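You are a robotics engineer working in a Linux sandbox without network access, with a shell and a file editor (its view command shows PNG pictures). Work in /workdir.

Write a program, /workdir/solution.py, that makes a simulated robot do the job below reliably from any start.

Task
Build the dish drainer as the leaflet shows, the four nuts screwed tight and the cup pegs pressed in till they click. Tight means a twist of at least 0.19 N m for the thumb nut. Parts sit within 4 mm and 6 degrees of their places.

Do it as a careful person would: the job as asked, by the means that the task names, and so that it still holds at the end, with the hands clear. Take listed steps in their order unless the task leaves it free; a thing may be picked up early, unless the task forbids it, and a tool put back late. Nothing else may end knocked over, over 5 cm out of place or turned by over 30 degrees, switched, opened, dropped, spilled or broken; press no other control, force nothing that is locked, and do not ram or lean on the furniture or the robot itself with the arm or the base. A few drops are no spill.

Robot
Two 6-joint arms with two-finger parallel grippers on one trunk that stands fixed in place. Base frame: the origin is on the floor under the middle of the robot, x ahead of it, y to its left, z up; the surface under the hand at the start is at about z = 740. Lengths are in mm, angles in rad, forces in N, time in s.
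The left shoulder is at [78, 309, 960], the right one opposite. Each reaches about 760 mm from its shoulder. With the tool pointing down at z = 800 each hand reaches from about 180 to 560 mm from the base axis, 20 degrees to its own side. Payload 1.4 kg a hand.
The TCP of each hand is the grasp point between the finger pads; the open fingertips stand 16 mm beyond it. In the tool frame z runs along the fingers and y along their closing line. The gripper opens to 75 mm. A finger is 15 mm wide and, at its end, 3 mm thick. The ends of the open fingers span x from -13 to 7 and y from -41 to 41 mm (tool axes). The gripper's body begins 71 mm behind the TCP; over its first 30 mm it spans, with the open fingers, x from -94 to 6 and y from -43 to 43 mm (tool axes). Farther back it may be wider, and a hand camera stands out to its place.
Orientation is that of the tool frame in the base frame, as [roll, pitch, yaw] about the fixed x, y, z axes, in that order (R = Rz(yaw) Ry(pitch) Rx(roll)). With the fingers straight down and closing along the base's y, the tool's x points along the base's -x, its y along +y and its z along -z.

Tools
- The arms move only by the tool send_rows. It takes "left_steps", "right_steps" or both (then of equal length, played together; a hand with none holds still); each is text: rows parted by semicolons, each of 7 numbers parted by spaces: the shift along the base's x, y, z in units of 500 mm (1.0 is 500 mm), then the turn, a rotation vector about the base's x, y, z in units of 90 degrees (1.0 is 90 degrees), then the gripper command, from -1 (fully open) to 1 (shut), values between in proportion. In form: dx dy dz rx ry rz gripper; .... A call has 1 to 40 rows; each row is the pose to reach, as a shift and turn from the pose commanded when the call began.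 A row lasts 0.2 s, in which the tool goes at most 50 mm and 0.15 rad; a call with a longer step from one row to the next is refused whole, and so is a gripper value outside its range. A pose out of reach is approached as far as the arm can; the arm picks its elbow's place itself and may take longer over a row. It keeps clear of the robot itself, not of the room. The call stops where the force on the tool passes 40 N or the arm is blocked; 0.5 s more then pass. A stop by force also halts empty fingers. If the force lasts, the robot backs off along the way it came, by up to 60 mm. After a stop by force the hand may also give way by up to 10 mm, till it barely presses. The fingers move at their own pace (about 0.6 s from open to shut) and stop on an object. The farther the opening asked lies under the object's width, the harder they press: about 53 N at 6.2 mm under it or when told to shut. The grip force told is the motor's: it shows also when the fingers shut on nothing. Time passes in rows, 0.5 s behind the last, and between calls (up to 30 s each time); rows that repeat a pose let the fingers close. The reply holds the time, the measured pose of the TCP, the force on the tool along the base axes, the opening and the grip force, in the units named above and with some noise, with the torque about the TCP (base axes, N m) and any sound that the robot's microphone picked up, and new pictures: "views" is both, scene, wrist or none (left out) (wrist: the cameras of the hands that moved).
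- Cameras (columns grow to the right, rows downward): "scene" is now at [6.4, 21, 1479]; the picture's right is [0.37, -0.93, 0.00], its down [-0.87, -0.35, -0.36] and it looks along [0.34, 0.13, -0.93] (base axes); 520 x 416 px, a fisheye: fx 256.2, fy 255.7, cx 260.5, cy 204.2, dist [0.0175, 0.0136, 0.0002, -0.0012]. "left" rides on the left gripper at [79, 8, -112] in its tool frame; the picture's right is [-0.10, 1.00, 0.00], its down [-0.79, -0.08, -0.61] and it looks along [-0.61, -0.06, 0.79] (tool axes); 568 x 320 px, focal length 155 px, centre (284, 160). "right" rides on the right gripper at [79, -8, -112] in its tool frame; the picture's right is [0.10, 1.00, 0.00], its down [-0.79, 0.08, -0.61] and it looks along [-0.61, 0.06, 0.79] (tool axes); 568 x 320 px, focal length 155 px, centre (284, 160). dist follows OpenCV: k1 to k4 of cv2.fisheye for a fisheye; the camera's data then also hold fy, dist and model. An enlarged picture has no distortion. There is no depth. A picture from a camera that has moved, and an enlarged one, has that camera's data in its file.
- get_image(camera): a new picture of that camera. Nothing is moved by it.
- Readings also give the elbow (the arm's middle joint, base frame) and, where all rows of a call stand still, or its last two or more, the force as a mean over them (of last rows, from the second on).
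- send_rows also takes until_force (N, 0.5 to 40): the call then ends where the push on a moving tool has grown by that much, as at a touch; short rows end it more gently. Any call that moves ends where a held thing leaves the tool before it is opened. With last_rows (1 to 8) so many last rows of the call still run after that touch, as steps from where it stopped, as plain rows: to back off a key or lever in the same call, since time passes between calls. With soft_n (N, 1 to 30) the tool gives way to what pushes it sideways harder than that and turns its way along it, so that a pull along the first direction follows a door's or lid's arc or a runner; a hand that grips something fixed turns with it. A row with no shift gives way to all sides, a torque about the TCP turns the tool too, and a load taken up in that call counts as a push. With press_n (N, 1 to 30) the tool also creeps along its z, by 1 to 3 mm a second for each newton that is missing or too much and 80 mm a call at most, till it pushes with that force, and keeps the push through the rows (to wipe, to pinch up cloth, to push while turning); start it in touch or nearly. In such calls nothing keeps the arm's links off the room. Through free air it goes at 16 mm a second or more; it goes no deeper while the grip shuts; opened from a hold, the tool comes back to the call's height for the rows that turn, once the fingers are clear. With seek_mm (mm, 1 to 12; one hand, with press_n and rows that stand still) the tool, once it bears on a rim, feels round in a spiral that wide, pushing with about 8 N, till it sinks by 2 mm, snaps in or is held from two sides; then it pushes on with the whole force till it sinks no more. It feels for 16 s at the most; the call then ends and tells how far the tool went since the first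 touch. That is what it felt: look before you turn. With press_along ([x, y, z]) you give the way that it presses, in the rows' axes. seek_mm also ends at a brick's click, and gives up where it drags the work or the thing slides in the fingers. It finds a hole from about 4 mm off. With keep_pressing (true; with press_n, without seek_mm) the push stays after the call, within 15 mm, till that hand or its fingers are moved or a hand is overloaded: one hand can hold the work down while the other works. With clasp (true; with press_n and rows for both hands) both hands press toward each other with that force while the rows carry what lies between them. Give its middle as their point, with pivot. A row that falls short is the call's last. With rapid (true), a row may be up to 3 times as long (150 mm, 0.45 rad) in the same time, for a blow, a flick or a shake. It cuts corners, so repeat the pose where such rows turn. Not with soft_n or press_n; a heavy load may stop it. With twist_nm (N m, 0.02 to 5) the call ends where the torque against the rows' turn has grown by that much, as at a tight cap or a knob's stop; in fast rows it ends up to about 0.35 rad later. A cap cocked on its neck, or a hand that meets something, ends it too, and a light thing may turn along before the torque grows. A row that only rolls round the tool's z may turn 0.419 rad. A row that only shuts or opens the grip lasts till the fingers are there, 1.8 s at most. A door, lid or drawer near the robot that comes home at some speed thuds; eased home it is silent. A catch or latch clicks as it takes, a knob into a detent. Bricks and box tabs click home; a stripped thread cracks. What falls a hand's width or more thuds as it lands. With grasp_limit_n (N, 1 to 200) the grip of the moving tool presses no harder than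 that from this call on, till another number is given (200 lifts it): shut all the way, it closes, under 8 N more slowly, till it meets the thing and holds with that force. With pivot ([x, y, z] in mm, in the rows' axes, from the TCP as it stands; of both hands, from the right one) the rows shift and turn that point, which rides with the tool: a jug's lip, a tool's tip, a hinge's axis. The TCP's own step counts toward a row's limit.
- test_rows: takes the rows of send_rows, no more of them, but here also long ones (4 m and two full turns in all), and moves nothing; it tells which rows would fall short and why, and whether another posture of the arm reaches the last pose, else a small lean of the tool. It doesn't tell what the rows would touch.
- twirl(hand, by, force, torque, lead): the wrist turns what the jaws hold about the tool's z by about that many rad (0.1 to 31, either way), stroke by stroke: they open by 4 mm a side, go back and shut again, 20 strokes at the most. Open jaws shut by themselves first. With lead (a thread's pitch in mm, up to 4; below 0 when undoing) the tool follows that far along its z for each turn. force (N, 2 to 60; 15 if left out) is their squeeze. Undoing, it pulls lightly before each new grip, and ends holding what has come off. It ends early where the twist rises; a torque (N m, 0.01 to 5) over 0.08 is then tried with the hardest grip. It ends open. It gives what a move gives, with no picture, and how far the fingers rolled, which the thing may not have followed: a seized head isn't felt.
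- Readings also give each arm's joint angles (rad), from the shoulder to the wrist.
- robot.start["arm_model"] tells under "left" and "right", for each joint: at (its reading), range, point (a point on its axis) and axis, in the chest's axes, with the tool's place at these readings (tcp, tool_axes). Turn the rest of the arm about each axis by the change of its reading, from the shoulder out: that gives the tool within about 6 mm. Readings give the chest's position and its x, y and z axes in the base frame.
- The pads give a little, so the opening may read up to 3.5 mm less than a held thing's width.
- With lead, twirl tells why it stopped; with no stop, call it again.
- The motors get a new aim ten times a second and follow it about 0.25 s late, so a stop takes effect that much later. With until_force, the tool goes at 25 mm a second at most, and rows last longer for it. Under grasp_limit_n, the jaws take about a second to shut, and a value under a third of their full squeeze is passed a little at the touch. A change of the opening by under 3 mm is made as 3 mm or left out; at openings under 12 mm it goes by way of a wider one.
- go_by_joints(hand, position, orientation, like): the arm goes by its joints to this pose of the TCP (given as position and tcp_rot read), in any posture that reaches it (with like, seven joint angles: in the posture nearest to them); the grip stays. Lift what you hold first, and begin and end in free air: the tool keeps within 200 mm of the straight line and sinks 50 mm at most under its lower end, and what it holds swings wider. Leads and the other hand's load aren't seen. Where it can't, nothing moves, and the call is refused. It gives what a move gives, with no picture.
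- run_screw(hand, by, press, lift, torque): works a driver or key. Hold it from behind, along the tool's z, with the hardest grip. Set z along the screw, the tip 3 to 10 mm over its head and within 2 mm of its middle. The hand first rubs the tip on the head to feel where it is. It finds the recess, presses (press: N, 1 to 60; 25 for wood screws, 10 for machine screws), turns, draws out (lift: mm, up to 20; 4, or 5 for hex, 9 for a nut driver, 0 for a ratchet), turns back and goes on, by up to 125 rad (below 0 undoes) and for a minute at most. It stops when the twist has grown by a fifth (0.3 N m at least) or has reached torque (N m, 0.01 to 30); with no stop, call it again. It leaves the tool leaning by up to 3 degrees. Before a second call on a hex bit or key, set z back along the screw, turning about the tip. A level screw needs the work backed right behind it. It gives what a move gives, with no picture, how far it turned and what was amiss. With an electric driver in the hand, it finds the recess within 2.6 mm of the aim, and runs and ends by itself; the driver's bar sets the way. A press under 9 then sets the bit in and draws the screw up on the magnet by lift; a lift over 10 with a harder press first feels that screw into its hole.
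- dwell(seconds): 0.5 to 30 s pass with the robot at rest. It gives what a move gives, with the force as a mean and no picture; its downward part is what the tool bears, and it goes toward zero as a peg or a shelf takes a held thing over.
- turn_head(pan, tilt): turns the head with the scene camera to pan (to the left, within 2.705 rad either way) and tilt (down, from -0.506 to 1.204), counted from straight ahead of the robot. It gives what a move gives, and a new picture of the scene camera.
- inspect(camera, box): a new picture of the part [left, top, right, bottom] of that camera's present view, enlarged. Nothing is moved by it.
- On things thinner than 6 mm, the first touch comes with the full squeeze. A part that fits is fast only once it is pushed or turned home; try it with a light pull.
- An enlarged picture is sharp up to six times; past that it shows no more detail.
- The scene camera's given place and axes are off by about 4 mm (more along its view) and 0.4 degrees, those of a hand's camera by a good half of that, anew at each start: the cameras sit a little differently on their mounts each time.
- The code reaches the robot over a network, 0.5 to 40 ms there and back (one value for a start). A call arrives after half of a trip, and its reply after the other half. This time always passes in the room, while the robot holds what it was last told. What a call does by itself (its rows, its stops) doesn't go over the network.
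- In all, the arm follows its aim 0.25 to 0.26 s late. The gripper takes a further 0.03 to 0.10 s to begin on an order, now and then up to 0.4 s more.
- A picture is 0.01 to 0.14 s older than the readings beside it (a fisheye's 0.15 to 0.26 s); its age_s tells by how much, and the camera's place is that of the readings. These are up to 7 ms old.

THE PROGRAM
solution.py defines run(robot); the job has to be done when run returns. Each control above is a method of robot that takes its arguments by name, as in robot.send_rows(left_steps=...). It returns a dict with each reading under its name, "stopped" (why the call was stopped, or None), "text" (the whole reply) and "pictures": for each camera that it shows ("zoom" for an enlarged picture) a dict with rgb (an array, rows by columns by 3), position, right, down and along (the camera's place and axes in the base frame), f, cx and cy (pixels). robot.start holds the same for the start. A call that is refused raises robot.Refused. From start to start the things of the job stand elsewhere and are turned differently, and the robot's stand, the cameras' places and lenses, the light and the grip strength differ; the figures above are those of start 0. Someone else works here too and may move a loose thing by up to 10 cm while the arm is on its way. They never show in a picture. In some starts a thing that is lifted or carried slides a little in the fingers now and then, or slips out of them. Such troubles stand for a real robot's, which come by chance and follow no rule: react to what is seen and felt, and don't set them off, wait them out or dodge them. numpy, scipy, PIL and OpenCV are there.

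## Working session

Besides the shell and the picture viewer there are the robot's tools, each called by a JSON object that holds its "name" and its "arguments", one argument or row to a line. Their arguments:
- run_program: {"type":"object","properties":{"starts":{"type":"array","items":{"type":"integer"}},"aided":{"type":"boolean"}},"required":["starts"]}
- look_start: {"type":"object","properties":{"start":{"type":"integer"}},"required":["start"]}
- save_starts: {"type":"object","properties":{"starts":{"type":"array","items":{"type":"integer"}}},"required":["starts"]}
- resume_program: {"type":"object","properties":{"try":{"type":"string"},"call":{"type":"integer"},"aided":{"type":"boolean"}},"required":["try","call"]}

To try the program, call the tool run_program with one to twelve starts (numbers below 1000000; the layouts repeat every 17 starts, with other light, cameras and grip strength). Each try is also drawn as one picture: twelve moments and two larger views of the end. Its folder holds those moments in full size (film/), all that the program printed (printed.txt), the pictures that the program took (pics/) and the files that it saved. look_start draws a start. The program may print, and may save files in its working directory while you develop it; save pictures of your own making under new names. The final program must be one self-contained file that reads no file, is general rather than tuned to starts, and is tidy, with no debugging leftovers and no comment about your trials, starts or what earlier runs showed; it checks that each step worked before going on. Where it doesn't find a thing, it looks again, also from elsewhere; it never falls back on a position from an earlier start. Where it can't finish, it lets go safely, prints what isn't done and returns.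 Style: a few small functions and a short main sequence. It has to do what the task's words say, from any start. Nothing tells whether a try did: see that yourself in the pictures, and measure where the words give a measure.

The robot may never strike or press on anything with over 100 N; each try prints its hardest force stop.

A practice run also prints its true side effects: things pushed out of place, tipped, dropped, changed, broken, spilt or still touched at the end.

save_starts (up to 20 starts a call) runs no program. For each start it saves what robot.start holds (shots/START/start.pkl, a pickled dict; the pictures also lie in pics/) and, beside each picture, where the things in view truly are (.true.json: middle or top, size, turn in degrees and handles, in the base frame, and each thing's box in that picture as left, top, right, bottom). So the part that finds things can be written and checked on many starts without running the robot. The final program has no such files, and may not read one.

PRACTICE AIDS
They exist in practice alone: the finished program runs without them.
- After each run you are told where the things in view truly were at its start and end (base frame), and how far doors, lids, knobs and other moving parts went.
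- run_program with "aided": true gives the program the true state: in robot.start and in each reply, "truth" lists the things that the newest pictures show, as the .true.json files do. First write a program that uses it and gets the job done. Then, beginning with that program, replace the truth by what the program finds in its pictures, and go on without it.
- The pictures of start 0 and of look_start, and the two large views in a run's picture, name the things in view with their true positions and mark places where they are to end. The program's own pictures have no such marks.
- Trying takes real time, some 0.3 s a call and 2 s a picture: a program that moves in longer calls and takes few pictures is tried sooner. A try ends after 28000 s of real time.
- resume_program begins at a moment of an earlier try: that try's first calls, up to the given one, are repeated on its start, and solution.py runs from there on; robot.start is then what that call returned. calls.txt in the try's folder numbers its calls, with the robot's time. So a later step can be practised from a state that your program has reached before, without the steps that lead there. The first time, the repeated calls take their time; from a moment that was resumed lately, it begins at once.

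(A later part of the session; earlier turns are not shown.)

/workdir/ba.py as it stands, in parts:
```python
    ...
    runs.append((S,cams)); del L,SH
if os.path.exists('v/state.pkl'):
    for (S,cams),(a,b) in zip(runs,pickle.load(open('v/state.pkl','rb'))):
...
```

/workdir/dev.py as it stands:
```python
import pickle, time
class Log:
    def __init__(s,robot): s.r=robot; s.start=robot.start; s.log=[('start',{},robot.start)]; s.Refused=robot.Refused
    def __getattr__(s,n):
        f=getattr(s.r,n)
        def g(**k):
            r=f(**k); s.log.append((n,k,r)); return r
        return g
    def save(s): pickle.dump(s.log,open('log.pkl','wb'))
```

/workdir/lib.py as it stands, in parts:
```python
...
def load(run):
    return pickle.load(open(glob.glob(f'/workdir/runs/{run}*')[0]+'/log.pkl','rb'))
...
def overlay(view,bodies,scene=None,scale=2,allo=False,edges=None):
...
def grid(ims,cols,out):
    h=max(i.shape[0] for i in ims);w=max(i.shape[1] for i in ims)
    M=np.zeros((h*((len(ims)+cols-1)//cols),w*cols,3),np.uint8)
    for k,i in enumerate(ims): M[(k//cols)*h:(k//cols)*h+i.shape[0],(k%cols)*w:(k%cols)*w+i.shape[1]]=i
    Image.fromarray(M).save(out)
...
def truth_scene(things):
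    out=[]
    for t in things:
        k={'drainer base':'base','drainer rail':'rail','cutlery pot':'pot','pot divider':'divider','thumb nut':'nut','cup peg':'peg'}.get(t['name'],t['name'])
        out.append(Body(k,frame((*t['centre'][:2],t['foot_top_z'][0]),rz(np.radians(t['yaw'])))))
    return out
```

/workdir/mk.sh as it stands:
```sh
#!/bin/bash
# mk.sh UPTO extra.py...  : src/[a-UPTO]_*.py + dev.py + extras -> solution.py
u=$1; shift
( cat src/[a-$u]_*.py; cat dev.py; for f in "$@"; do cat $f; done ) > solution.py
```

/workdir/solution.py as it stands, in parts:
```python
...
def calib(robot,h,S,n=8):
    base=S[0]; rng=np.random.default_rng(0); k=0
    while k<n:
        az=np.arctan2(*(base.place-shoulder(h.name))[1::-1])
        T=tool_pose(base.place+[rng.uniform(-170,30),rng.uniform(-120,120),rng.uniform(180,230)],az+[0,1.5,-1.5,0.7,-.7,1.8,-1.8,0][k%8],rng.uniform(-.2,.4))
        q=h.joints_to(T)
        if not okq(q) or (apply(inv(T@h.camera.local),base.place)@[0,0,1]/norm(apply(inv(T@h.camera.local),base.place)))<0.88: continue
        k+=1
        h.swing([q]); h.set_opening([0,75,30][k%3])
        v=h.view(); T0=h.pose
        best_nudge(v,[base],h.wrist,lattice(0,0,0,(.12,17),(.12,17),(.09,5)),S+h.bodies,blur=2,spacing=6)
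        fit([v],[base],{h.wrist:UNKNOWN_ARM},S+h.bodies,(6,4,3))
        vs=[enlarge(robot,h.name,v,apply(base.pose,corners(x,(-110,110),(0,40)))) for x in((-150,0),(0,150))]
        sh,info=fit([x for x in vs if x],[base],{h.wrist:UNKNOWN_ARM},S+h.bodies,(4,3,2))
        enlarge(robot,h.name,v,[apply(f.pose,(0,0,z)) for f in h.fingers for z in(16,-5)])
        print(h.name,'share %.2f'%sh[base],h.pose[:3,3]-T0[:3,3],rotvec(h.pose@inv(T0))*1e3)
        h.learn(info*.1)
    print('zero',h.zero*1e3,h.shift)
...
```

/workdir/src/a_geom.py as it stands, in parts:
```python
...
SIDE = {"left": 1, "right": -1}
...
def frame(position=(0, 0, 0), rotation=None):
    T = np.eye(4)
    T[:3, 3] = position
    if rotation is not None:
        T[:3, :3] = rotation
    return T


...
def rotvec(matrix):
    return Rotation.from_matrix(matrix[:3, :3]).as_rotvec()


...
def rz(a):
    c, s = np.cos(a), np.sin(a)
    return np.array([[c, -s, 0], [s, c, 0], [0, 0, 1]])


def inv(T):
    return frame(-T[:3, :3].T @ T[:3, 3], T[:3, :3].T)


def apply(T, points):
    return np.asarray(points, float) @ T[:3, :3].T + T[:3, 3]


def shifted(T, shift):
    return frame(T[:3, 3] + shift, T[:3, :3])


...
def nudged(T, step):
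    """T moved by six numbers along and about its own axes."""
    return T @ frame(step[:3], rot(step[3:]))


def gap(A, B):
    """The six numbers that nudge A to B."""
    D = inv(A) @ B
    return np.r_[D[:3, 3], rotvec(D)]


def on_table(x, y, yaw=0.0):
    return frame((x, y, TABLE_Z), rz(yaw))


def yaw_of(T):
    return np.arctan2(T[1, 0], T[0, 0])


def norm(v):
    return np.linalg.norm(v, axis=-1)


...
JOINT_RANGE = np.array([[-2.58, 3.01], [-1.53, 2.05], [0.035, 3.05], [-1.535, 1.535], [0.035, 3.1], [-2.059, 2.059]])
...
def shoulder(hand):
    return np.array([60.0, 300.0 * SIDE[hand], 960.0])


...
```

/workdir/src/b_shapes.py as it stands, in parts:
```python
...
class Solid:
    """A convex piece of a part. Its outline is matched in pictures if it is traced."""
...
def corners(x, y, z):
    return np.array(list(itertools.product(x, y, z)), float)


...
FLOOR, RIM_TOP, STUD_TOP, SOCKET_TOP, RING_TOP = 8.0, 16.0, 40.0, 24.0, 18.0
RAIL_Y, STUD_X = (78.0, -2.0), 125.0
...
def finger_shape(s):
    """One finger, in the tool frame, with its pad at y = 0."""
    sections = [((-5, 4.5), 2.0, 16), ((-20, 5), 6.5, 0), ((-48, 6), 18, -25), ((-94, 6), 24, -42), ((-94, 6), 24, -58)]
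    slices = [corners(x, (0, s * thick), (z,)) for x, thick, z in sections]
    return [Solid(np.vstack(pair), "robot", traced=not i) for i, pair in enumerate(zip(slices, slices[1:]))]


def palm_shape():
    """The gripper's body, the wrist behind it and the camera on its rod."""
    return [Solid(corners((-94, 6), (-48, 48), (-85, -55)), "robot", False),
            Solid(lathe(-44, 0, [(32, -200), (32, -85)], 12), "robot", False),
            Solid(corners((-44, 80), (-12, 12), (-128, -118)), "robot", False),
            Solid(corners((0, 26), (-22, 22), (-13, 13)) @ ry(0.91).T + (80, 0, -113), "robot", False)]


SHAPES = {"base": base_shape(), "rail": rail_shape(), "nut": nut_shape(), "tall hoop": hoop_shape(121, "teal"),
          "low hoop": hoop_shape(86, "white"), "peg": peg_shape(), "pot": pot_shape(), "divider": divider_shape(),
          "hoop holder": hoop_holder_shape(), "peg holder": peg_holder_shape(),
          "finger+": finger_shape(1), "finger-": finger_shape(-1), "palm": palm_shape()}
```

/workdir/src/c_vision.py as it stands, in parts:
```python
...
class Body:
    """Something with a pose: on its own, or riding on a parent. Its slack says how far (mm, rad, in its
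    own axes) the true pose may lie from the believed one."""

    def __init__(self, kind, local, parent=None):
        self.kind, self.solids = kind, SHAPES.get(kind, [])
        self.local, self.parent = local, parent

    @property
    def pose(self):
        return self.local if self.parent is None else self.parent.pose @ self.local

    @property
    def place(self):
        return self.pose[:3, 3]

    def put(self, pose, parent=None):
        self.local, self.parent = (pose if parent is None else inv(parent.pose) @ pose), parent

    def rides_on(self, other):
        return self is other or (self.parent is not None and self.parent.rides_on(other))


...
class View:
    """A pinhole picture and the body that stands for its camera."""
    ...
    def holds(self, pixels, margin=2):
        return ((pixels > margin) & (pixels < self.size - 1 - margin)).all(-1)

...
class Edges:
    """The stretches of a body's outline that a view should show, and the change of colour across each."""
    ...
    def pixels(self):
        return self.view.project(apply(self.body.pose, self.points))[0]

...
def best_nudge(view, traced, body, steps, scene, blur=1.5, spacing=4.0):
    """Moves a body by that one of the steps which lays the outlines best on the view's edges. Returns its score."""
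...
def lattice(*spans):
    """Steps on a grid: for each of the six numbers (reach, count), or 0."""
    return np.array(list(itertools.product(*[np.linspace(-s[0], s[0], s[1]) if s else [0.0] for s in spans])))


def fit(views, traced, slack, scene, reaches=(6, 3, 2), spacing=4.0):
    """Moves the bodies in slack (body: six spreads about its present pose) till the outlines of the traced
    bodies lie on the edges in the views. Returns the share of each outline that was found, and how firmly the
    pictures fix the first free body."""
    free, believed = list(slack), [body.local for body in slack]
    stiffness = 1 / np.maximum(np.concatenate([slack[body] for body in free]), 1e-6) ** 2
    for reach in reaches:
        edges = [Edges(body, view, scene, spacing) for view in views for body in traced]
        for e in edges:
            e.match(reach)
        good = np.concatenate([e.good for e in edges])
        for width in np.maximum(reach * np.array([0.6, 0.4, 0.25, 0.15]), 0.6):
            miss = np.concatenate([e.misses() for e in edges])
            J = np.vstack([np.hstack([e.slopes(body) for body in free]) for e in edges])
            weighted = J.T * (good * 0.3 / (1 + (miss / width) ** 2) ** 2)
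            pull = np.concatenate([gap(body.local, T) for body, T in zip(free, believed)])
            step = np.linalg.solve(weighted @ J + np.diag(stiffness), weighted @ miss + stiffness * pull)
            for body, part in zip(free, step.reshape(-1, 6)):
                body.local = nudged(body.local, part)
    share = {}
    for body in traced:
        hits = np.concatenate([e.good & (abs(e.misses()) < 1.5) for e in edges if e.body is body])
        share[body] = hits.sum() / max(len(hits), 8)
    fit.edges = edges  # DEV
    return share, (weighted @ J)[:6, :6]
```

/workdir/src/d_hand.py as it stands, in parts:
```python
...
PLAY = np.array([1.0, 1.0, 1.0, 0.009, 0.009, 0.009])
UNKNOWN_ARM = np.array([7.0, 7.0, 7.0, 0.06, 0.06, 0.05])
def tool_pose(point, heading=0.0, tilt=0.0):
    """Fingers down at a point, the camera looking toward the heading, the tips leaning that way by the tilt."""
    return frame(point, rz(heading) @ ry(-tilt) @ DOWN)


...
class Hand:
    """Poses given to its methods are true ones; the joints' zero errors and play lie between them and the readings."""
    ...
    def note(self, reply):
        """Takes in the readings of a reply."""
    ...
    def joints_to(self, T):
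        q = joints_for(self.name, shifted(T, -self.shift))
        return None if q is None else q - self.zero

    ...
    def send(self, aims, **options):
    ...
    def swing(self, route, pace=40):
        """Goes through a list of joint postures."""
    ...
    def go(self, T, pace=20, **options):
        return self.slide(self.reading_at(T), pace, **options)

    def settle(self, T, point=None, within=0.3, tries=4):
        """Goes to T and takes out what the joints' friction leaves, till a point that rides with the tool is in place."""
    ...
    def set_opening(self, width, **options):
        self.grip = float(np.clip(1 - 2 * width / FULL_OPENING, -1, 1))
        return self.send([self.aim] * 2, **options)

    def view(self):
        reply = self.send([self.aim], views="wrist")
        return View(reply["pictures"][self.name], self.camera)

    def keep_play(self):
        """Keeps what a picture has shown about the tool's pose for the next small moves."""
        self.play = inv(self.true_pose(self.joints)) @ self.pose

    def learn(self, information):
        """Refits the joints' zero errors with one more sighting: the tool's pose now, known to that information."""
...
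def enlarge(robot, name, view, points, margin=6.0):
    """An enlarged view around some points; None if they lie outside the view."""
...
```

{"name": "run_program", "arguments": {
  "starts": [9],
  "aided": true
}}

```text
start 9: the program ran to its end; ended at 51 s after 50 calls; force stops 0; side effects: none; picture: runs/011_start9/film.png
truly, at the start (base frame, mm): drainer base middle [364.0, 50.0, 761.0], turned -91.0 degrees; drainer rail middle [362.0, 249.0, 750.0], turned 5.0 degrees; drainer rail middle [362.0, 307.0, 750.0], turned 0.0 degrees; tall hoop middle [458.0, -193.0, 806.0], turned -2.0 degrees; tall hoop middle [416.0, -192.0, 806.0], turned -2.0 degrees; tall hoop middle [374.0, -191.0, 806.0], turned -2.0 degrees; low hoop middle [332.0, -189.0, 788.0], turned -2.0 degrees; low hoop middle [290.0, -188.0, 788.0], turned -2.0 degrees; low hoop middle [248.0, -187.0, 788.0], turned -2.0 degrees; cutlery pot middle [452.0, -372.0, 780.0], turned -141.0 degrees; pot divider middle [357.0, -316.0, 790.0], turned 48.0 degrees; thumb nut middle [260.0, 376.0, 747.0], turned -23.0 degrees; thumb nut middle [513.0, -74.0, 747.0], turned 123.0 degrees; thumb nut middle [181.0, -50.0, 747.0], turned 13.0 degrees; thumb nut middle [242.0, -363.0, 747.0], turned 21.0 degrees; cup peg middle [340.0, 385.0, 795.0], turned -77.0 degrees
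truly, at the end (base frame, mm): drainer base middle [364.0, 50.0, 761.0], turned -91.0 degrees; drainer rail middle [362.0, 249.0, 750.0], turned 5.0 degrees; drainer rail middle [362.0, 307.0, 750.0], turned 0.0 degrees; tall hoop middle [458.0, -193.0, 806.0], turned -2.0 degrees; tall hoop middle [416.0, -192.0, 806.0], turned -2.0 degrees; tall hoop middle [374.0, -191.0, 806.0], turned -2.0 degrees; low hoop middle [332.0, -189.0, 788.0], turned -2.0 degrees; low hoop middle [290.0, -188.0, 788.0], turned -2.0 degrees; low hoop middle [248.0, -187.0, 788.0], turned -2.0 degrees; cutlery pot middle [452.0, -372.0, 780.0], turned -141.0 degrees; pot divider middle [357.0, -316.0, 790.0], turned 48.0 degrees; thumb nut middle [260.0, 376.0, 747.0], turned -23.0 degrees; thumb nut middle [513.0, -74.0, 747.0], turned 123.0 degrees; thumb nut middle [242.0, -363.0, 747.0], turned 21.0 degrees; cup peg middle [340.0, 385.0, 795.0], turned -77.0 degrees; cup peg middle [394.0, 398.0, 795.0], turned -77.0 degrees
```

```bash
cd /workdir && cat > t8.py <<'E'
from lib import *
L=load('011')
class R: start=L[0][2]
H={n:Hand(R,n) for n in SIDE}
ims=[]
for i,(n,k,r) in enumerate(L):
    if n=='send_rows':
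        for h in H.values(): h.note(r)
    if n=='inspect':
        h=H[k['camera']]
        v=View(r['pictures']['zoom'],h.camera)
        ims.append(overlay(v,h.fingers,scale=1,allo=False,scene=h.bodies))
grid(ims[:3]+ims[9:15]+ims[21:],3,'v/f1.png')
E
python t8.py
```

```text
(no output)
```

View /workdir/v/f1.png

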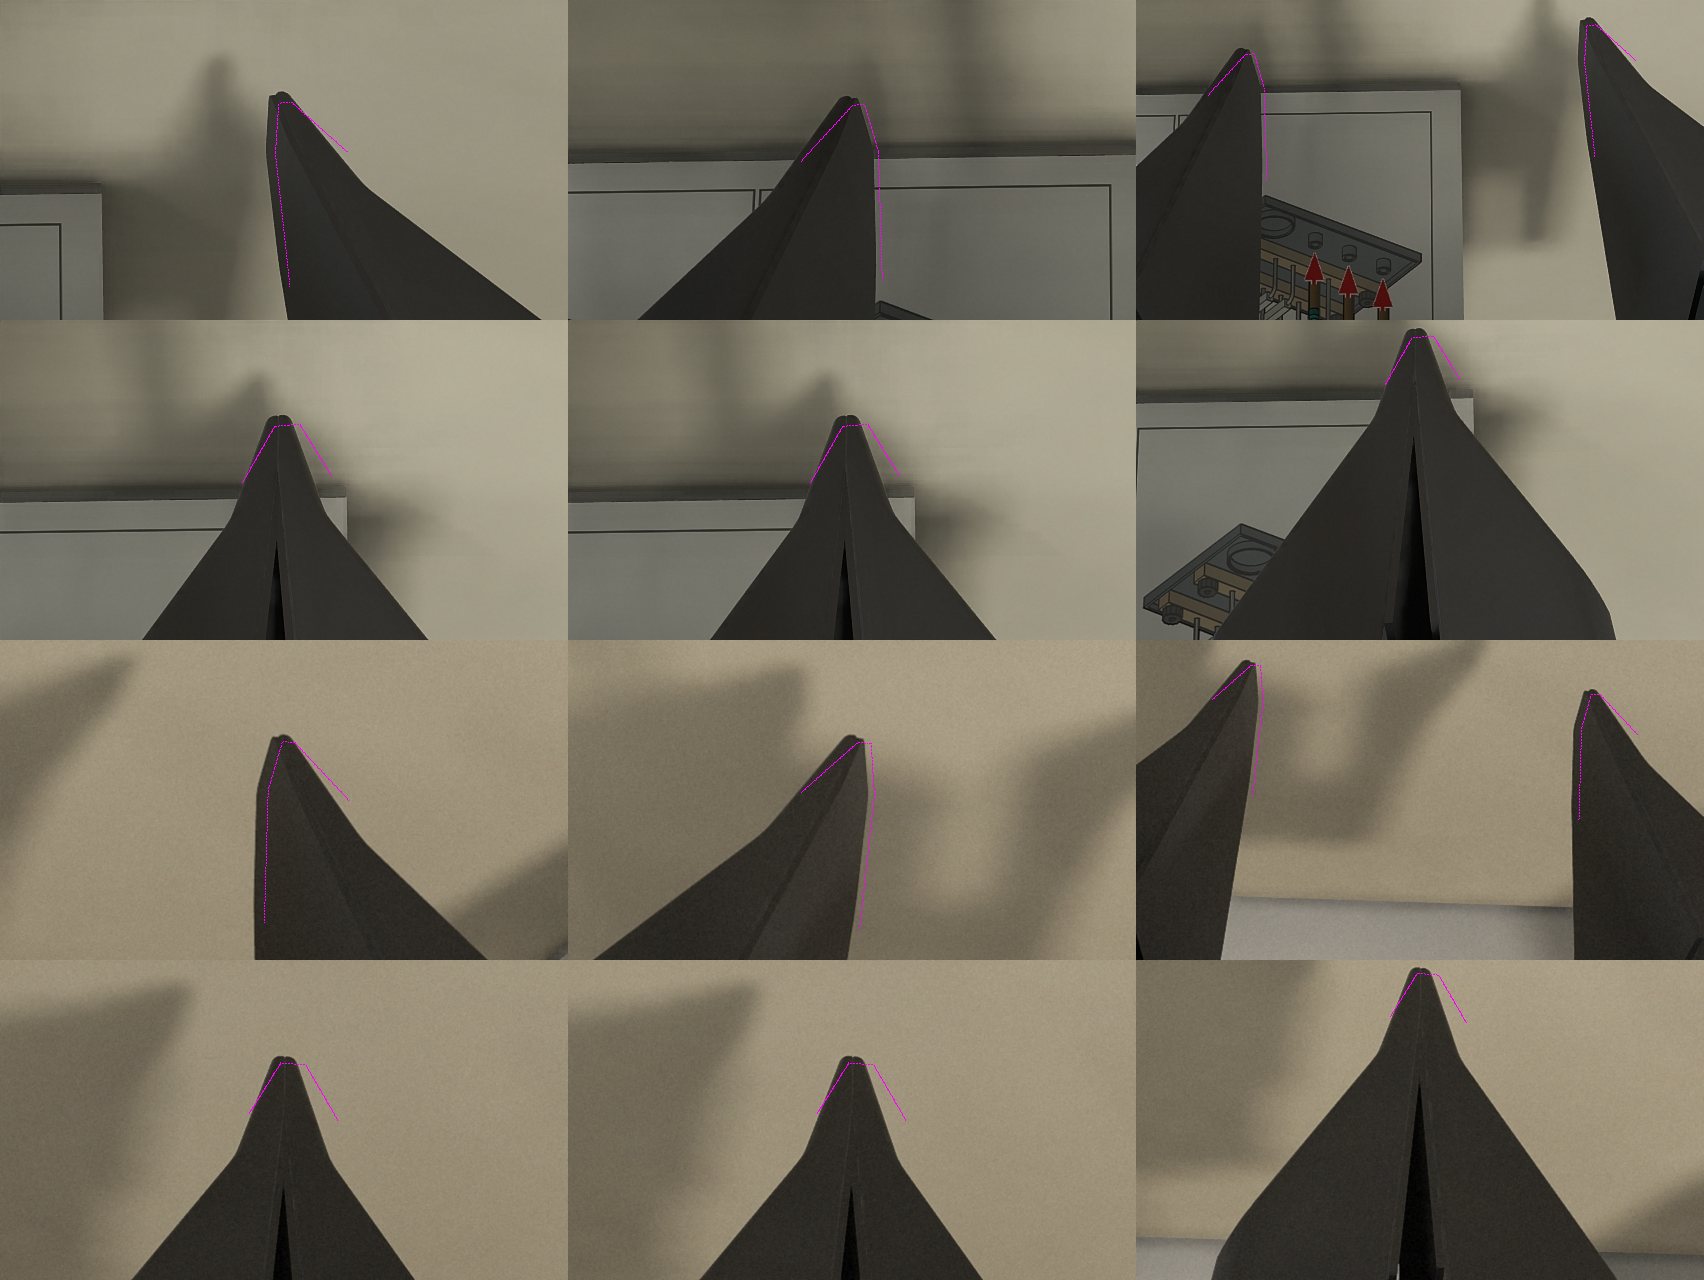

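```bash
cd /workdir && cat > t9.py <<'E'
from lib import *
from scipy.optimize import least_squares
L=load('011')
class R: start=L[0][2]
H={n:Hand(R,n) for n in SIDE}
obs=[]
for i,(n,k,r) in enumerate(L):
    if n=='send_rows':
        for h in H.values(): h.note(r)
    if n=='inspect' and k['camera']=='right':
        h=H[k['camera']]; p=r['pictures']['zoom']
        g=cv2.GaussianBlur(p['rgb'].astype(np.float32).mean(2),(0,0),1)
        big=cv2.resize(g,None,fx=3,fy=3,interpolation=cv2.INTER_CUBIC)
        m=(big<82).astype(np.uint8); 
        cs,_=cv2.findContours(m,cv2.RETR_EXTERNAL,cv2.CHAIN_APPROX_NONE)
        P=np.vstack([c[:,0] for c in cs if len(c)>300])[::12]; P=(P+.5)/3-.5
        P=P[(P[:,0]>3)&(P[:,0]<564)&(P[:,1]<316)&(P[:,1]>3)]
        obs.append((h.camera.local,h.opening,p,P))
print(len(obs),[len(o[3]) for o in obs],[o[1] for o in obs])
def sections(v):
    # z, xmin, xmax, thick
    return [(16,v[0],v[1],v[2]),(14.8,v[3],v[4],v[5]),(v[6],v[7],v[8],v[9]),(v[10],v[11],v[12],v[13])]
def pieces(v,s,w):
    sl=[corners((a,b),(s*w/2,s*(w/2+t)),(z,)) for z,a,b,t in sections(v)]
    return [np.vstack(sl[:3]),np.vstack(sl[2:])]
def sd(poly,P):
    e=ConvexHull(poly).equations
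    return (P@e[:,:2].T+e[:,2]).max(1)
v0=np.array([-4,3,1.5,-6,5,2.5,-3,-20,6,6,-42,-70,6,24.])
sg=np.array([3,2,1,3,2,1,5,5,1,3,3,30,1,10])
def res(x):
    v=x[:14]; out=[(v-v0)/sg,x[14:]/[2,2,2,.005,.005,.005]]
    for C,w,p,P in obs:
        Ci=inv(nudged(C,x[14:])); d=[]
        for s in (1,-1):
            for pc in pieces(v,s,w):
                q=apply(Ci,pc); d.append(sd(np.array([p['cx'],p['cy']])-.5+p['f']*q[:,:2]/q[:,2:],P))
        out.append(np.min(d,0)*.5)
    return np.concatenate(out)
r=least_squares(res,np.r_[v0,np.zeros(6)],loss='soft_l1',f_scale=.5,x_scale=np.r_[np.ones(17),[.003]*3],diff_step=None,max_nfev=60)
print(np.array(sections(r.x)),r.x[14:17],r.x[17:]*1e3,np.median(abs(r.fun))*2)
E
python t9.py
```

```text
12 [117, 126, 225, 178, 176, 260, 229, 224, 327, 114, 115, 208] [74.9, 74.9, 74.9, 40.0, 40.0, 40.0, 15.0, 15.0, 15.0, 0.0, 0.0, 0.0]
[[ 16.    -5.46   3.17   1.5 ]
 [ 14.8   -8.81   4.96   2.28]
 [-14.68 -31.17   5.9    6.93]
 [-54.71 -49.74   7.8   23.15]] [ 1.37  1.14 -0.3 ] [-0.73  0.04 -1.54] 1.1852507811901631
```

```bash
cd /workdir && cat >> t9.py <<'E'
ims=[]
for C,w,p,P in obs[:3]+obs[9:]:
    im=p['rgb'].copy(); Ci=inv(nudged(C,r.x[14:]))
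    for s in (1,-1):
        for pc in pieces(r.x,s,w):
            q=apply(Ci,pc); px=np.array([p['cx'],p['cy']])-.5+p['f']*q[:,:2]/q[:,2:]
            cv2.polylines(im,[(px[ConvexHull(px).vertices]*16).astype(np.int32)],True,(255,0,255),1,cv2.LINE_AA,4)
    for a in P: im[int(round(a[1])),int(round(a[0]))]=(0,255,0)
    ims.append(im)
grid(ims,3,'v/f1.png')
E
python t9.py
```

```text
12 [117, 126, 225, 178, 176, 260, 229, 224, 327, 114, 115, 208] [74.9, 74.9, 74.9, 40.0, 40.0, 40.0, 15.0, 15.0, 15.0, 0.0, 0.0, 0.0]
[[ 16.    -5.46   3.17   1.5 ]
 [ 14.8   -8.81   4.96   2.28]
 [-14.68 -31.17   5.9    6.93]
 [-54.71 -49.74   7.8   23.15]] [ 1.37  1.14 -0.3 ] [-0.73  0.04 -1.54] 1.1852507811901631
```

View /workdir/v/f1.png

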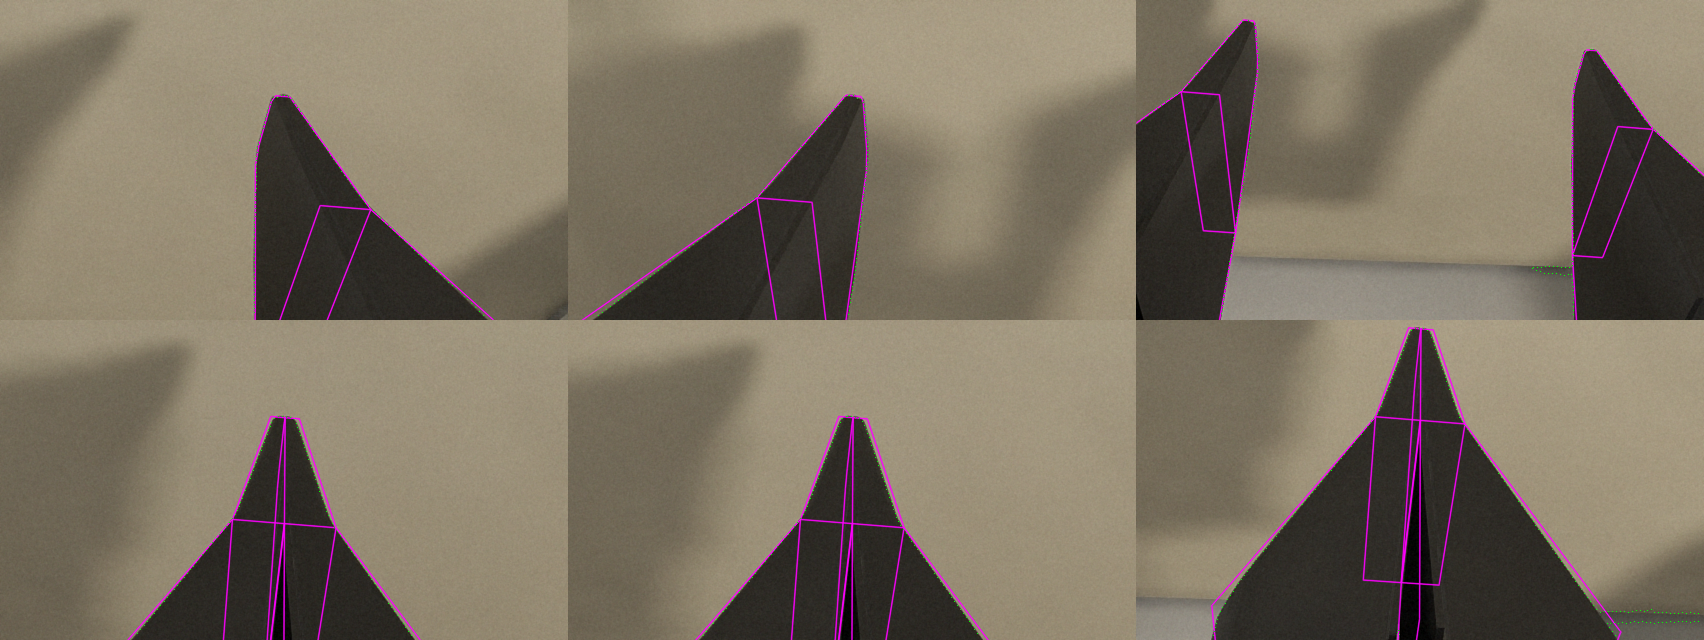

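```bash
cd /workdir && sed -i 's/^print(len(obs).*/obs=obs[:9]/' t9.py && python - <<'E'
src=open('/workdir/t9.py').read().split('ims=[]')[0]
exec(src)
v=r.x[:14]
# absolute offset from start pictures
def mkfinger(s):
    sl=[corners((a,b),(0,s*t),(z,)) for z,a,b,t in sections(v)]
    return [Solid(np.vstack(sl[:3]),'robot'),Solid(np.vstack(sl[2:]),'robot')]
SHAPES['finger+']=mkfinger(1); SHAPES['finger-']=mkfinger(-1)
D={'left':[],'right':[]}
for k in range(17):
    class R: start=pickle.load(open(f'shots/{k}/start.pkl','rb'))
    for n in SIDE:
        h=Hand(R,n); vw=View(R.start['pictures'][n],h.camera); C=h.camera.local
        sh,info=fit([vw],h.fingers,{h.camera:np.array([3,3,3,.005,.005,.005])},h.bodies,(4,3,2),spacing=2)
        tip=np.array([0,0,10.]); d=apply(h.camera.local@inv(C),tip)-tip
        if min(sh.values())>.7: D[n].append(np.r_[d,rotvec(h.camera.local@inv(C))*1e3])
for n in D: a=np.array(D[n]); print(n,len(a),a.mean(0),a.std(0))
E
```

```text
[[ 16.    -3.58   3.17   1.5 ]
 [ 14.8   -7.14   6.13   2.53]
 [-11.02 -27.2    5.26   7.64]
 [-53.2  -48.47   6.28  24.47]] [ 1.49  0.37 -1.34] [0.39 0.04 0.21] 0.45423425112457494
left 6 [-0.14 -0.32  1.17  0.86  0.06 -0.31] [1.37 0.97 2.   1.11 0.35 0.76]
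right 13 [-0.08  0.64  0.46 -0.22  0.15 -0.23] [1.85 1.08 1.93 0.9  0.47 0.56]
```

```bash
cd /workdir && python - <<'E'
s=open('src/b_shapes.py').read()
a=s.index('    sections = [((-5, 4.5)'); b=s.index('def palm_shape')
s=s[:a]+'''    sections = [((-3.6, 3.2), 1.5, 16), ((-7, 6), 2.5, 14.8), ((-27, 5.3), 7.6, -11), ((-48.5, 6.3), 24.5, -53),
                ((-40, 5), 12, -22), ((-94, 6), 20, -42), ((-94, 6), 24, -58)]
    cuts = [corners(x, (0, s * thick), (z,)) for x, thick, z in sections]
    return [Solid(np.vstack(cuts[:3]), "robot"), Solid(np.vstack(cuts[2:4]), "robot"), Solid(np.vstack(cuts[4:]), "robot", False)]


'''+s[b:]
open('src/b_shapes.py','w').write(s)
s=open('src/c_vision.py').read()
s=s.replace('''def fit(views, traced, slack, scene, reaches=(6, 3, 2), spacing=4.0):
    """Moves the bodies in slack (body: six spreads about its present pose) till the outlines of the traced
    bodies lie on the edges in the views. Returns the share of each outline that was found, and how firmly the
    pictures fix the first free body."""
    free, believed = list(slack), [body.local for body in slack]
    stiffness = 1 / np.maximum(np.concatenate([slack[body] for body in free]), 1e-6) ** 2
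''','''def loose(body, *spreads):
    """Says how far (mm and rad, in its own axes) a body may lie from where it is now believed to be."""
    return body, body.local, np.ravel(spreads)


def fit(views, traced, slack, scene, reaches=(6, 3, 2), spacing=4.0):
    """Moves the loose bodies in slack till the outlines of the traced bodies lie on the edges in the views.
    Returns the share of each outline that was found, and how firmly the pictures fix the first loose body."""
    free, believed, spreads = zip(*slack)
    stiffness = 1 / np.maximum(np.concatenate(spreads), 1e-6) ** 2
''')
s=s.replace('''    """Something with a pose: on its own, or riding on a parent. Its slack says how far (mm, rad, in its
    own axes) the true pose may lie from the believed one."""''','''    """Something with a pose: on its own, or riding on a parent."""''')
open('src/c_vision.py','w').write(s)
E
cat > dev2.py <<'E'
def truth_scene(things):
    S=[]
    for t in things:
        k={'drainer base':'base','drainer rail':'rail','cutlery pot':'pot','pot divider':'divider','thumb nut':'nut','cup peg':'peg'}.get(t['name'],t['name'])
        S.append(Body(k,frame((*t['centre'][:2],t['foot_top_z'][0]),rz(np.radians(t['yaw'])))))
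    hs=[b for b in S if 'hoop' in b.kind]; pg=[b for b in S if b.kind=='peg'][0]
    S=[b for b in S if b.kind!='peg' or b is pg]
    c=np.mean([b.place for b in hs],0); S.append(Body('hoop holder',on_table(c[0],c[1],yaw_of(hs[0].pose))))
    a=yaw_of(pg.pose)+np.pi/2; u=np.array([np.cos(a),np.sin(a),0])
    S+=[Body('peg',shifted(pg.pose,55*i*u)) for i in (1,2)]+[Body('peg holder',on_table(*(pg.place+55*u)[:2],a))]
    return S
def okq(q,m=0.08): return q is not None and (q>JOINT_RANGE[:,0]+m).all() and (q<JOINT_RANGE[:,1]-m).all() and q[2]>0.6
def park(h): h.swing([h.joints_to(tool_pose((200,520*SIDE[h.name],1020),0.9*SIDE[h.name]))])
def calib(robot,h,S,n=8):
    base=S[0]; rng=np.random.default_rng(0); k=0
    h.set_opening(60); v=h.view()
    sl=[loose(h.camera,2,2,2,.003,.003,.003)]
    C=h.camera.local
    fit([v],h.fingers,sl,S+h.bodies,(4,3,2),2)
    vs=[enlarge(robot,h.name,v,[apply(f.pose,(0,0,z)) for f in h.fingers for z in(16,-20)])]
    sh,_=fit(vs,h.fingers,sl,S+h.bodies,(5,3,2))
    print('camera',gap(C,h.camera.local)*[1,1,1,1e3,1e3,1e3],list(sh.values()))
    while k<n:
        az=np.arctan2(*(base.place-shoulder(h.name))[1::-1])
        T=tool_pose(base.place+[rng.uniform(-170,30),rng.uniform(-120,120),rng.uniform(170,210)],az+[0,1.5,-1.5,0.7,-.7,1.8,-1.8,0][k%8],rng.uniform(-.2,.4))
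        q=h.joints_to(T)
        if not okq(q) or (apply(inv(T@h.camera.local),base.place)@[0,0,1]/norm(apply(inv(T@h.camera.local),base.place)))<0.88: continue
        k+=1
        h.swing([q]); h.send([h.aim])
        v=h.view(); T0=h.pose; sl=[loose(h.wrist,UNKNOWN_ARM*2)]
        best_nudge(v,[base],h.wrist,lattice(0,0,0,(.12,17),(.12,17),(.09,5)),S+h.bodies,blur=2,spacing=6)
        fit([v],[base],sl,S+h.bodies,(6,4,3))
        vs=[enlarge(robot,h.name,v,apply(base.pose,corners(x,(-110,110),(0,40)))) for x in((-150,0),(0,150))]
        sh,info=fit([x for x in vs if x],[base],sl,S+h.bodies,(4,3,2))
        print(h.name,'share %.2f'%sh[base],h.pose[:3,3]-T0[:3,3],rotvec(h.pose@inv(T0))*1e3)
        h.learn(info*.1)
    print('zero',h.zero*1e3,h.shift)
SHOTS=[]
def keep(views,bodies,scene,tag=''):
    for v in views:
        im=v.rgb.copy()
        for b in bodies:
            for p in Edges(b,v,scene,3).pixels().round().astype(int):
                if v.holds(p,0): im[p[1],p[0]]=(255,0,255)
        cv2.putText(im,f'{len(SHOTS)} {tag}',(4,14),0,.5,(255,255,0),1)
        cv2.imwrite(f's{len(SHOTS):03d}.png',im[...,::-1]); SHOTS.append(tag)
def save_state(S,H,name='state.pkl'):
    for h in H: h.robot=None
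    pickle.dump((S,H),open(name,'wb'))
def sight(h,S,traced,slack,spots,tag='',reach=5):
    sc=S+h.bodies; v=h.view()
    slack=[loose(h.wrist,PLAY*1.5)]+slack
    fit([v],traced,slack,sc,(reach,3,2),3)
    vs=[v]+[z for z in (enlarge(h.robot,h.name,v,apply(b.pose,p)) for b,p in spots) if z]
    sh,info=fit(vs,traced,slack,sc,(5,3,2))
    h.keep_play()
    print(tag,{b.kind:round(float(s),2) for b,s in sh.items()},*[f'{b.kind}:{gap(T,b.local)*[1,1,1,1e3,1e3,1e3]}' for b,T,_ in slack])
    keep(vs,traced,sc,tag)
    return sh
def up(T,d): return shifted(T,(0,0,d))
def box_of(b): 
    c=np.vstack([s.corners for s in b.solids]); return corners(*zip(c.min(0),c.max(0)))
def pick(h,S,part,T,width,lift,hover=35,force=200):
    G=inv(part.pose)@T
    h.swing([h.joints_to(up(T,lift))]); h.set_opening(width); h.go(up(T,hover))
    for k in range(2):
        sight(h,S,[part],[loose(part,3,3,.1,1e-3,1e-3,.05 if part.kind not in('nut','peg','pot') else 1e-4)],[(part,box_of(part))],'pre '+part.kind)
        h.settle(up(part.pose@G,hover*(1-k)*.4))
    r=h.set_opening(0,grasp_limit_n=force); r=h.send([h.aim]*3)
    print('grip',h.opening,r[h.name+'_finger_force'],h.force,gap(part.pose@G,h.pose))
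    part.put(part.pose,h.tool); h.held=part
    h.go(up(h.pose,lift))
def report(h,goal,tag):
    print(tag,'gap',gap(goal,h.held.pose)*[1,1,1,1e3,1e3,1e3],'lag',h.read[:3,3]-h.aim[:3,3],'F',h.force,h.reply['stopped'],h.reply['text'][h.reply['text'].find('sound'):][:80] if 'sound' in h.reply['text'] else '')
def line_up(h,S,goal,height,traced,spots,inhand):
    base=S[0]; part=h.held
    for k in range(5):
        T=up(base.pose@goal,height)
        h.settle(T@inv(part.local),T[:3,3])
        sight(h,S,traced,[loose(part,inhand),loose(base,.5,.5,.01,1e-4,1e-4,.003)],spots,'line')
        g=gap(up(base.pose@goal,height),part.pose)
        report(h,up(base.pose@goal,height),'lined')
        if norm(g[:2])<.35 and abs(g[5])<.003: break
def lower(h,S,goal,heights):
    for d in heights:
        h.go(up(S[0].pose@goal,d)@inv(h.held.local),4); report(h,S[0].pose@goal,f'down {d}')
def let_go(h,S,width,lift):
    part=h.held; part.put(part.pose,S[0]); h.held=None
    h.set_opening(width); h.go(up(h.pose,lift))
E
cat > exp7.py <<'E'
def run(robot):
    robot=Log(robot)
    S=truth_scene(robot.start['truth']); base=S[0]
    H=[Hand(robot,n) for n in SIDE]; L,R=H
    try:
        for h in H: park(h)
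        calib(robot,L,S,6)
        rails=[b for b in S if b.kind=='rail']
        for rail,y in zip(rails,RAIL_Y):
            h=L
            T=tool_pose(rail.place+(0,0,20),yaw_of(rail.pose),0.0)
            pick(h,S,rail,T,45,90)
            goal=frame((0,y,FLOOR))
            h.swing([h.joints_to(up(base.pose@goal,70)@inv(rail.local))])
            line_up(h,S,goal,36,[rail,base],[(rail,corners((-110,0),(-40,40),(0,20)))],(1,.3,1,.005,.02,.005))
            lower(h,S,goal,[31,28,24,15,5,0,-3])
            sight(h,S,[rail,base],[loose(rail,1,.3,1,.005,.02,.005),loose(base,.5,.5,.01,1e-4,1e-4,.003)],[],'down'); report(h,base.pose@goal,'end')
            let_go(h,S,36,100)
        print(robot.log[-3][2]['text'])
    finally: robot.save()
E
./mk.sh d dev2.py exp7.py
```

```text
(no output)
```

{"name": "run_program", "arguments": {
  "starts": [9],
  "aided": true
}}

```text
start 9: the program ran to its end; ended at 181 s after 153 calls; force stops 0; side effects: none; picture: runs/012_start9/film.png
truly, at the start (base frame, mm): drainer base middle [364.0, 50.0, 761.0], turned -91.0 degrees; drainer rail middle [362.0, 249.0, 750.0], turned 5.0 degrees; drainer rail middle [362.0, 307.0, 750.0], turned 0.0 degrees; tall hoop middle [458.0, -193.0, 806.0], turned -2.0 degrees; tall hoop middle [416.0, -192.0, 806.0], turned -2.0 degrees; tall hoop middle [374.0, -191.0, 806.0], turned -2.0 degrees; low hoop middle [332.0, -189.0, 788.0], turned -2.0 degrees; low hoop middle [290.0, -188.0, 788.0], turned -2.0 degrees; low hoop middle [248.0, -187.0, 788.0], turned -2.0 degrees; cutlery pot middle [452.0, -372.0, 780.0], turned -141.0 degrees; pot divider middle [357.0, -316.0, 790.0], turned 48.0 degrees; thumb nut middle [260.0, 376.0, 747.0], turned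 -23.0 degrees; thumb nut middle [513.0, -74.0, 747.0], turned 123.0 degrees; thumb nut middle [181.0, -50.0, 747.0], turned 13.0 degrees; thumb nut middle [242.0, -363.0, 747.0], turned 21.0 degrees; cup peg middle [340.0, 385.0, 795.0], turned -77.0 degrees
truly, at the end (base frame, mm): drainer base middle [364.0, 50.0, 761.0], turned -91.0 degrees; drainer rail middle [442.0, 48.0, 779.0], turned -91.0 degrees; drainer rail middle [364.0, 51.0, 779.0], turned -90.0 degrees; tall hoop middle [458.0, -193.0, 806.0], turned -2.0 degrees; tall hoop middle [416.0, -192.0, 806.0], turned -2.0 degrees; tall hoop middle [374.0, -191.0, 806.0], turned -2.0 degrees; low hoop middle [332.0, -189.0, 788.0], turned -2.0 degrees; low hoop middle [290.0, -188.0, 788.0], turned -2.0 degrees; low hoop middle [248.0, -187.0, 788.0], turned -2.0 degrees; cutlery pot middle [452.0, -372.0, 780.0], turned -141.0 degrees; pot divider middle [357.0, -316.0, 790.0], turned 48.0 degrees; thumb nut middle [513.0, -74.0, 747.0], turned 123.0 degrees; thumb nut middle [181.0, -50.0, 747.0], turned 13.0 degrees; thumb nut middle [242.0, -363.0, 747.0], turned 21.0 degrees; stopper spoon middle [266.0, -520.0, 787.0], turned -90.0 degrees; stopper spoon middle [322.0, -520.0, 787.0], turned -90.0 degrees
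8714496 -2.8618527   0.77882736  1.8782031 ] lag [ 0.07812142 -0.39125129  0.22460629] F [-1.   1.2 -0.8] None 
down 31 gap [ 0.61549066  0.36257149 32.87265139 -2.88645277 -1.20815417  1.96514763] lag [ 0.38779934 -0.57307554  1.86646399] F [-2.5  3.1  2.5] None 
down 28 gap [ 1.15824652 -0.05136051 32.00607446 -4.80419518  0.9156171   1.90851933] lag [-0.05032788 -1.13282625  3.96579462] F [ 0.8 -0.1  7.7] None 
down 24 gap [-0.22112707  0.03054309 27.3298653  -4.83247215  2.80512789  1.82639827] lag [0.09883249 0.220843   3.26489938] F [-2.2  3.1  5.2] None 
down 15 gap [-0.46223633 -0.72250419 25.5299287  -1.72396629  3.93324555  2.72411979] lag [-0.81557079  0.54161372 10.46287449] F [ 0.9 -1.9 19.2] None 
down 5 gap [-4.17127069 -2.2285141  21.54046333 -4.40255655 20.18659474  6.09322746] lag [-2.24270872  4.07582787 16.26060924] F [-1.5 -0.2 29. ] None 
down 0 gap [-4.57987699 -2.35622564 16.44459394 -2.35325014 22.202586    5.95281539] lag [-2.40628694  4.44294471 16.15947133] F [-1.1 -1.7 29.5] None 
down -3 gap [-5.54701039 -2.95775582 13.90234883 -4.32541138 25.20820557  5.88047684] lag [-2.94443685  5.38321797 16.55878709] F [-1.2 -2.  30.5] None 
down {'rail': 0.8, 'base': 0.71} wrist:[-0.28753923 -0.22197955 -0.22699125  5.12258699 -9.26367473  4.80970325] rail:[-0.40591399  0.01164568 -0.29965217 -0.04199501 -9.53033897 -0.31692221] base:[-3.29460349e-02  2.43512747e-02 -9.67753078e-06  8.96118631e-05
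  2.82797944e-04  2.61409956e-01]
end gap [-3.91761746 -3.83616598 13.17123408 -9.56949977  6.37529044  0.67926107] lag [-2.84443685  5.38321797 16.35878709] F [-1.6 -1.3 30.6] None 
t: 176.8
left_position: [359.2, 37.4, 786.9]
left_tcp_rot: [3.091, 0.002, 1.527]
left_contact_force: [-1.6, -1.3, 30.6]
left_mean force: [-1.72, -1.14, 29.87]
left_torque: [-0.5, 0.41, 0.06]
left_opening: 23.7
left_finger_force: 52.7
left_joint angles: [0.813, 0.749, 0.0, 1.588, 0.768, 1.604, -0.801]
left_elbow: [197.1, 154.8, 1153.0]
right_position: [199.1, -519.8, 1020.7]
right_tcp_rot: [3.141, 0.004, 2.241]
right_contact_force: [0.3, 0.0, -0.1]
right_mean force: [0.04, -0.04, 0.12]
right_torque: [0.02, 0.02, -0.05]
right_opening: 74.9
right_finger_force: 0.1
right_joint angles: [-0.991, 0.129, 0.0, 1.525, 1.484, 1.571, -0.091]
right_elbow: [90.0, -344.9, 1221.9]
left joints allow a turn about the tool's z of: [1.222, -2.967]
chest position: [-0.3, -0.1, 960.2]
chest axes: [[1.0, 0.0, 0.0004], [0.0, 1.0, 0.0], [-0.0004, 0.0, 1.0]]
head pan, tilt: [-0.084, 1.201]
```

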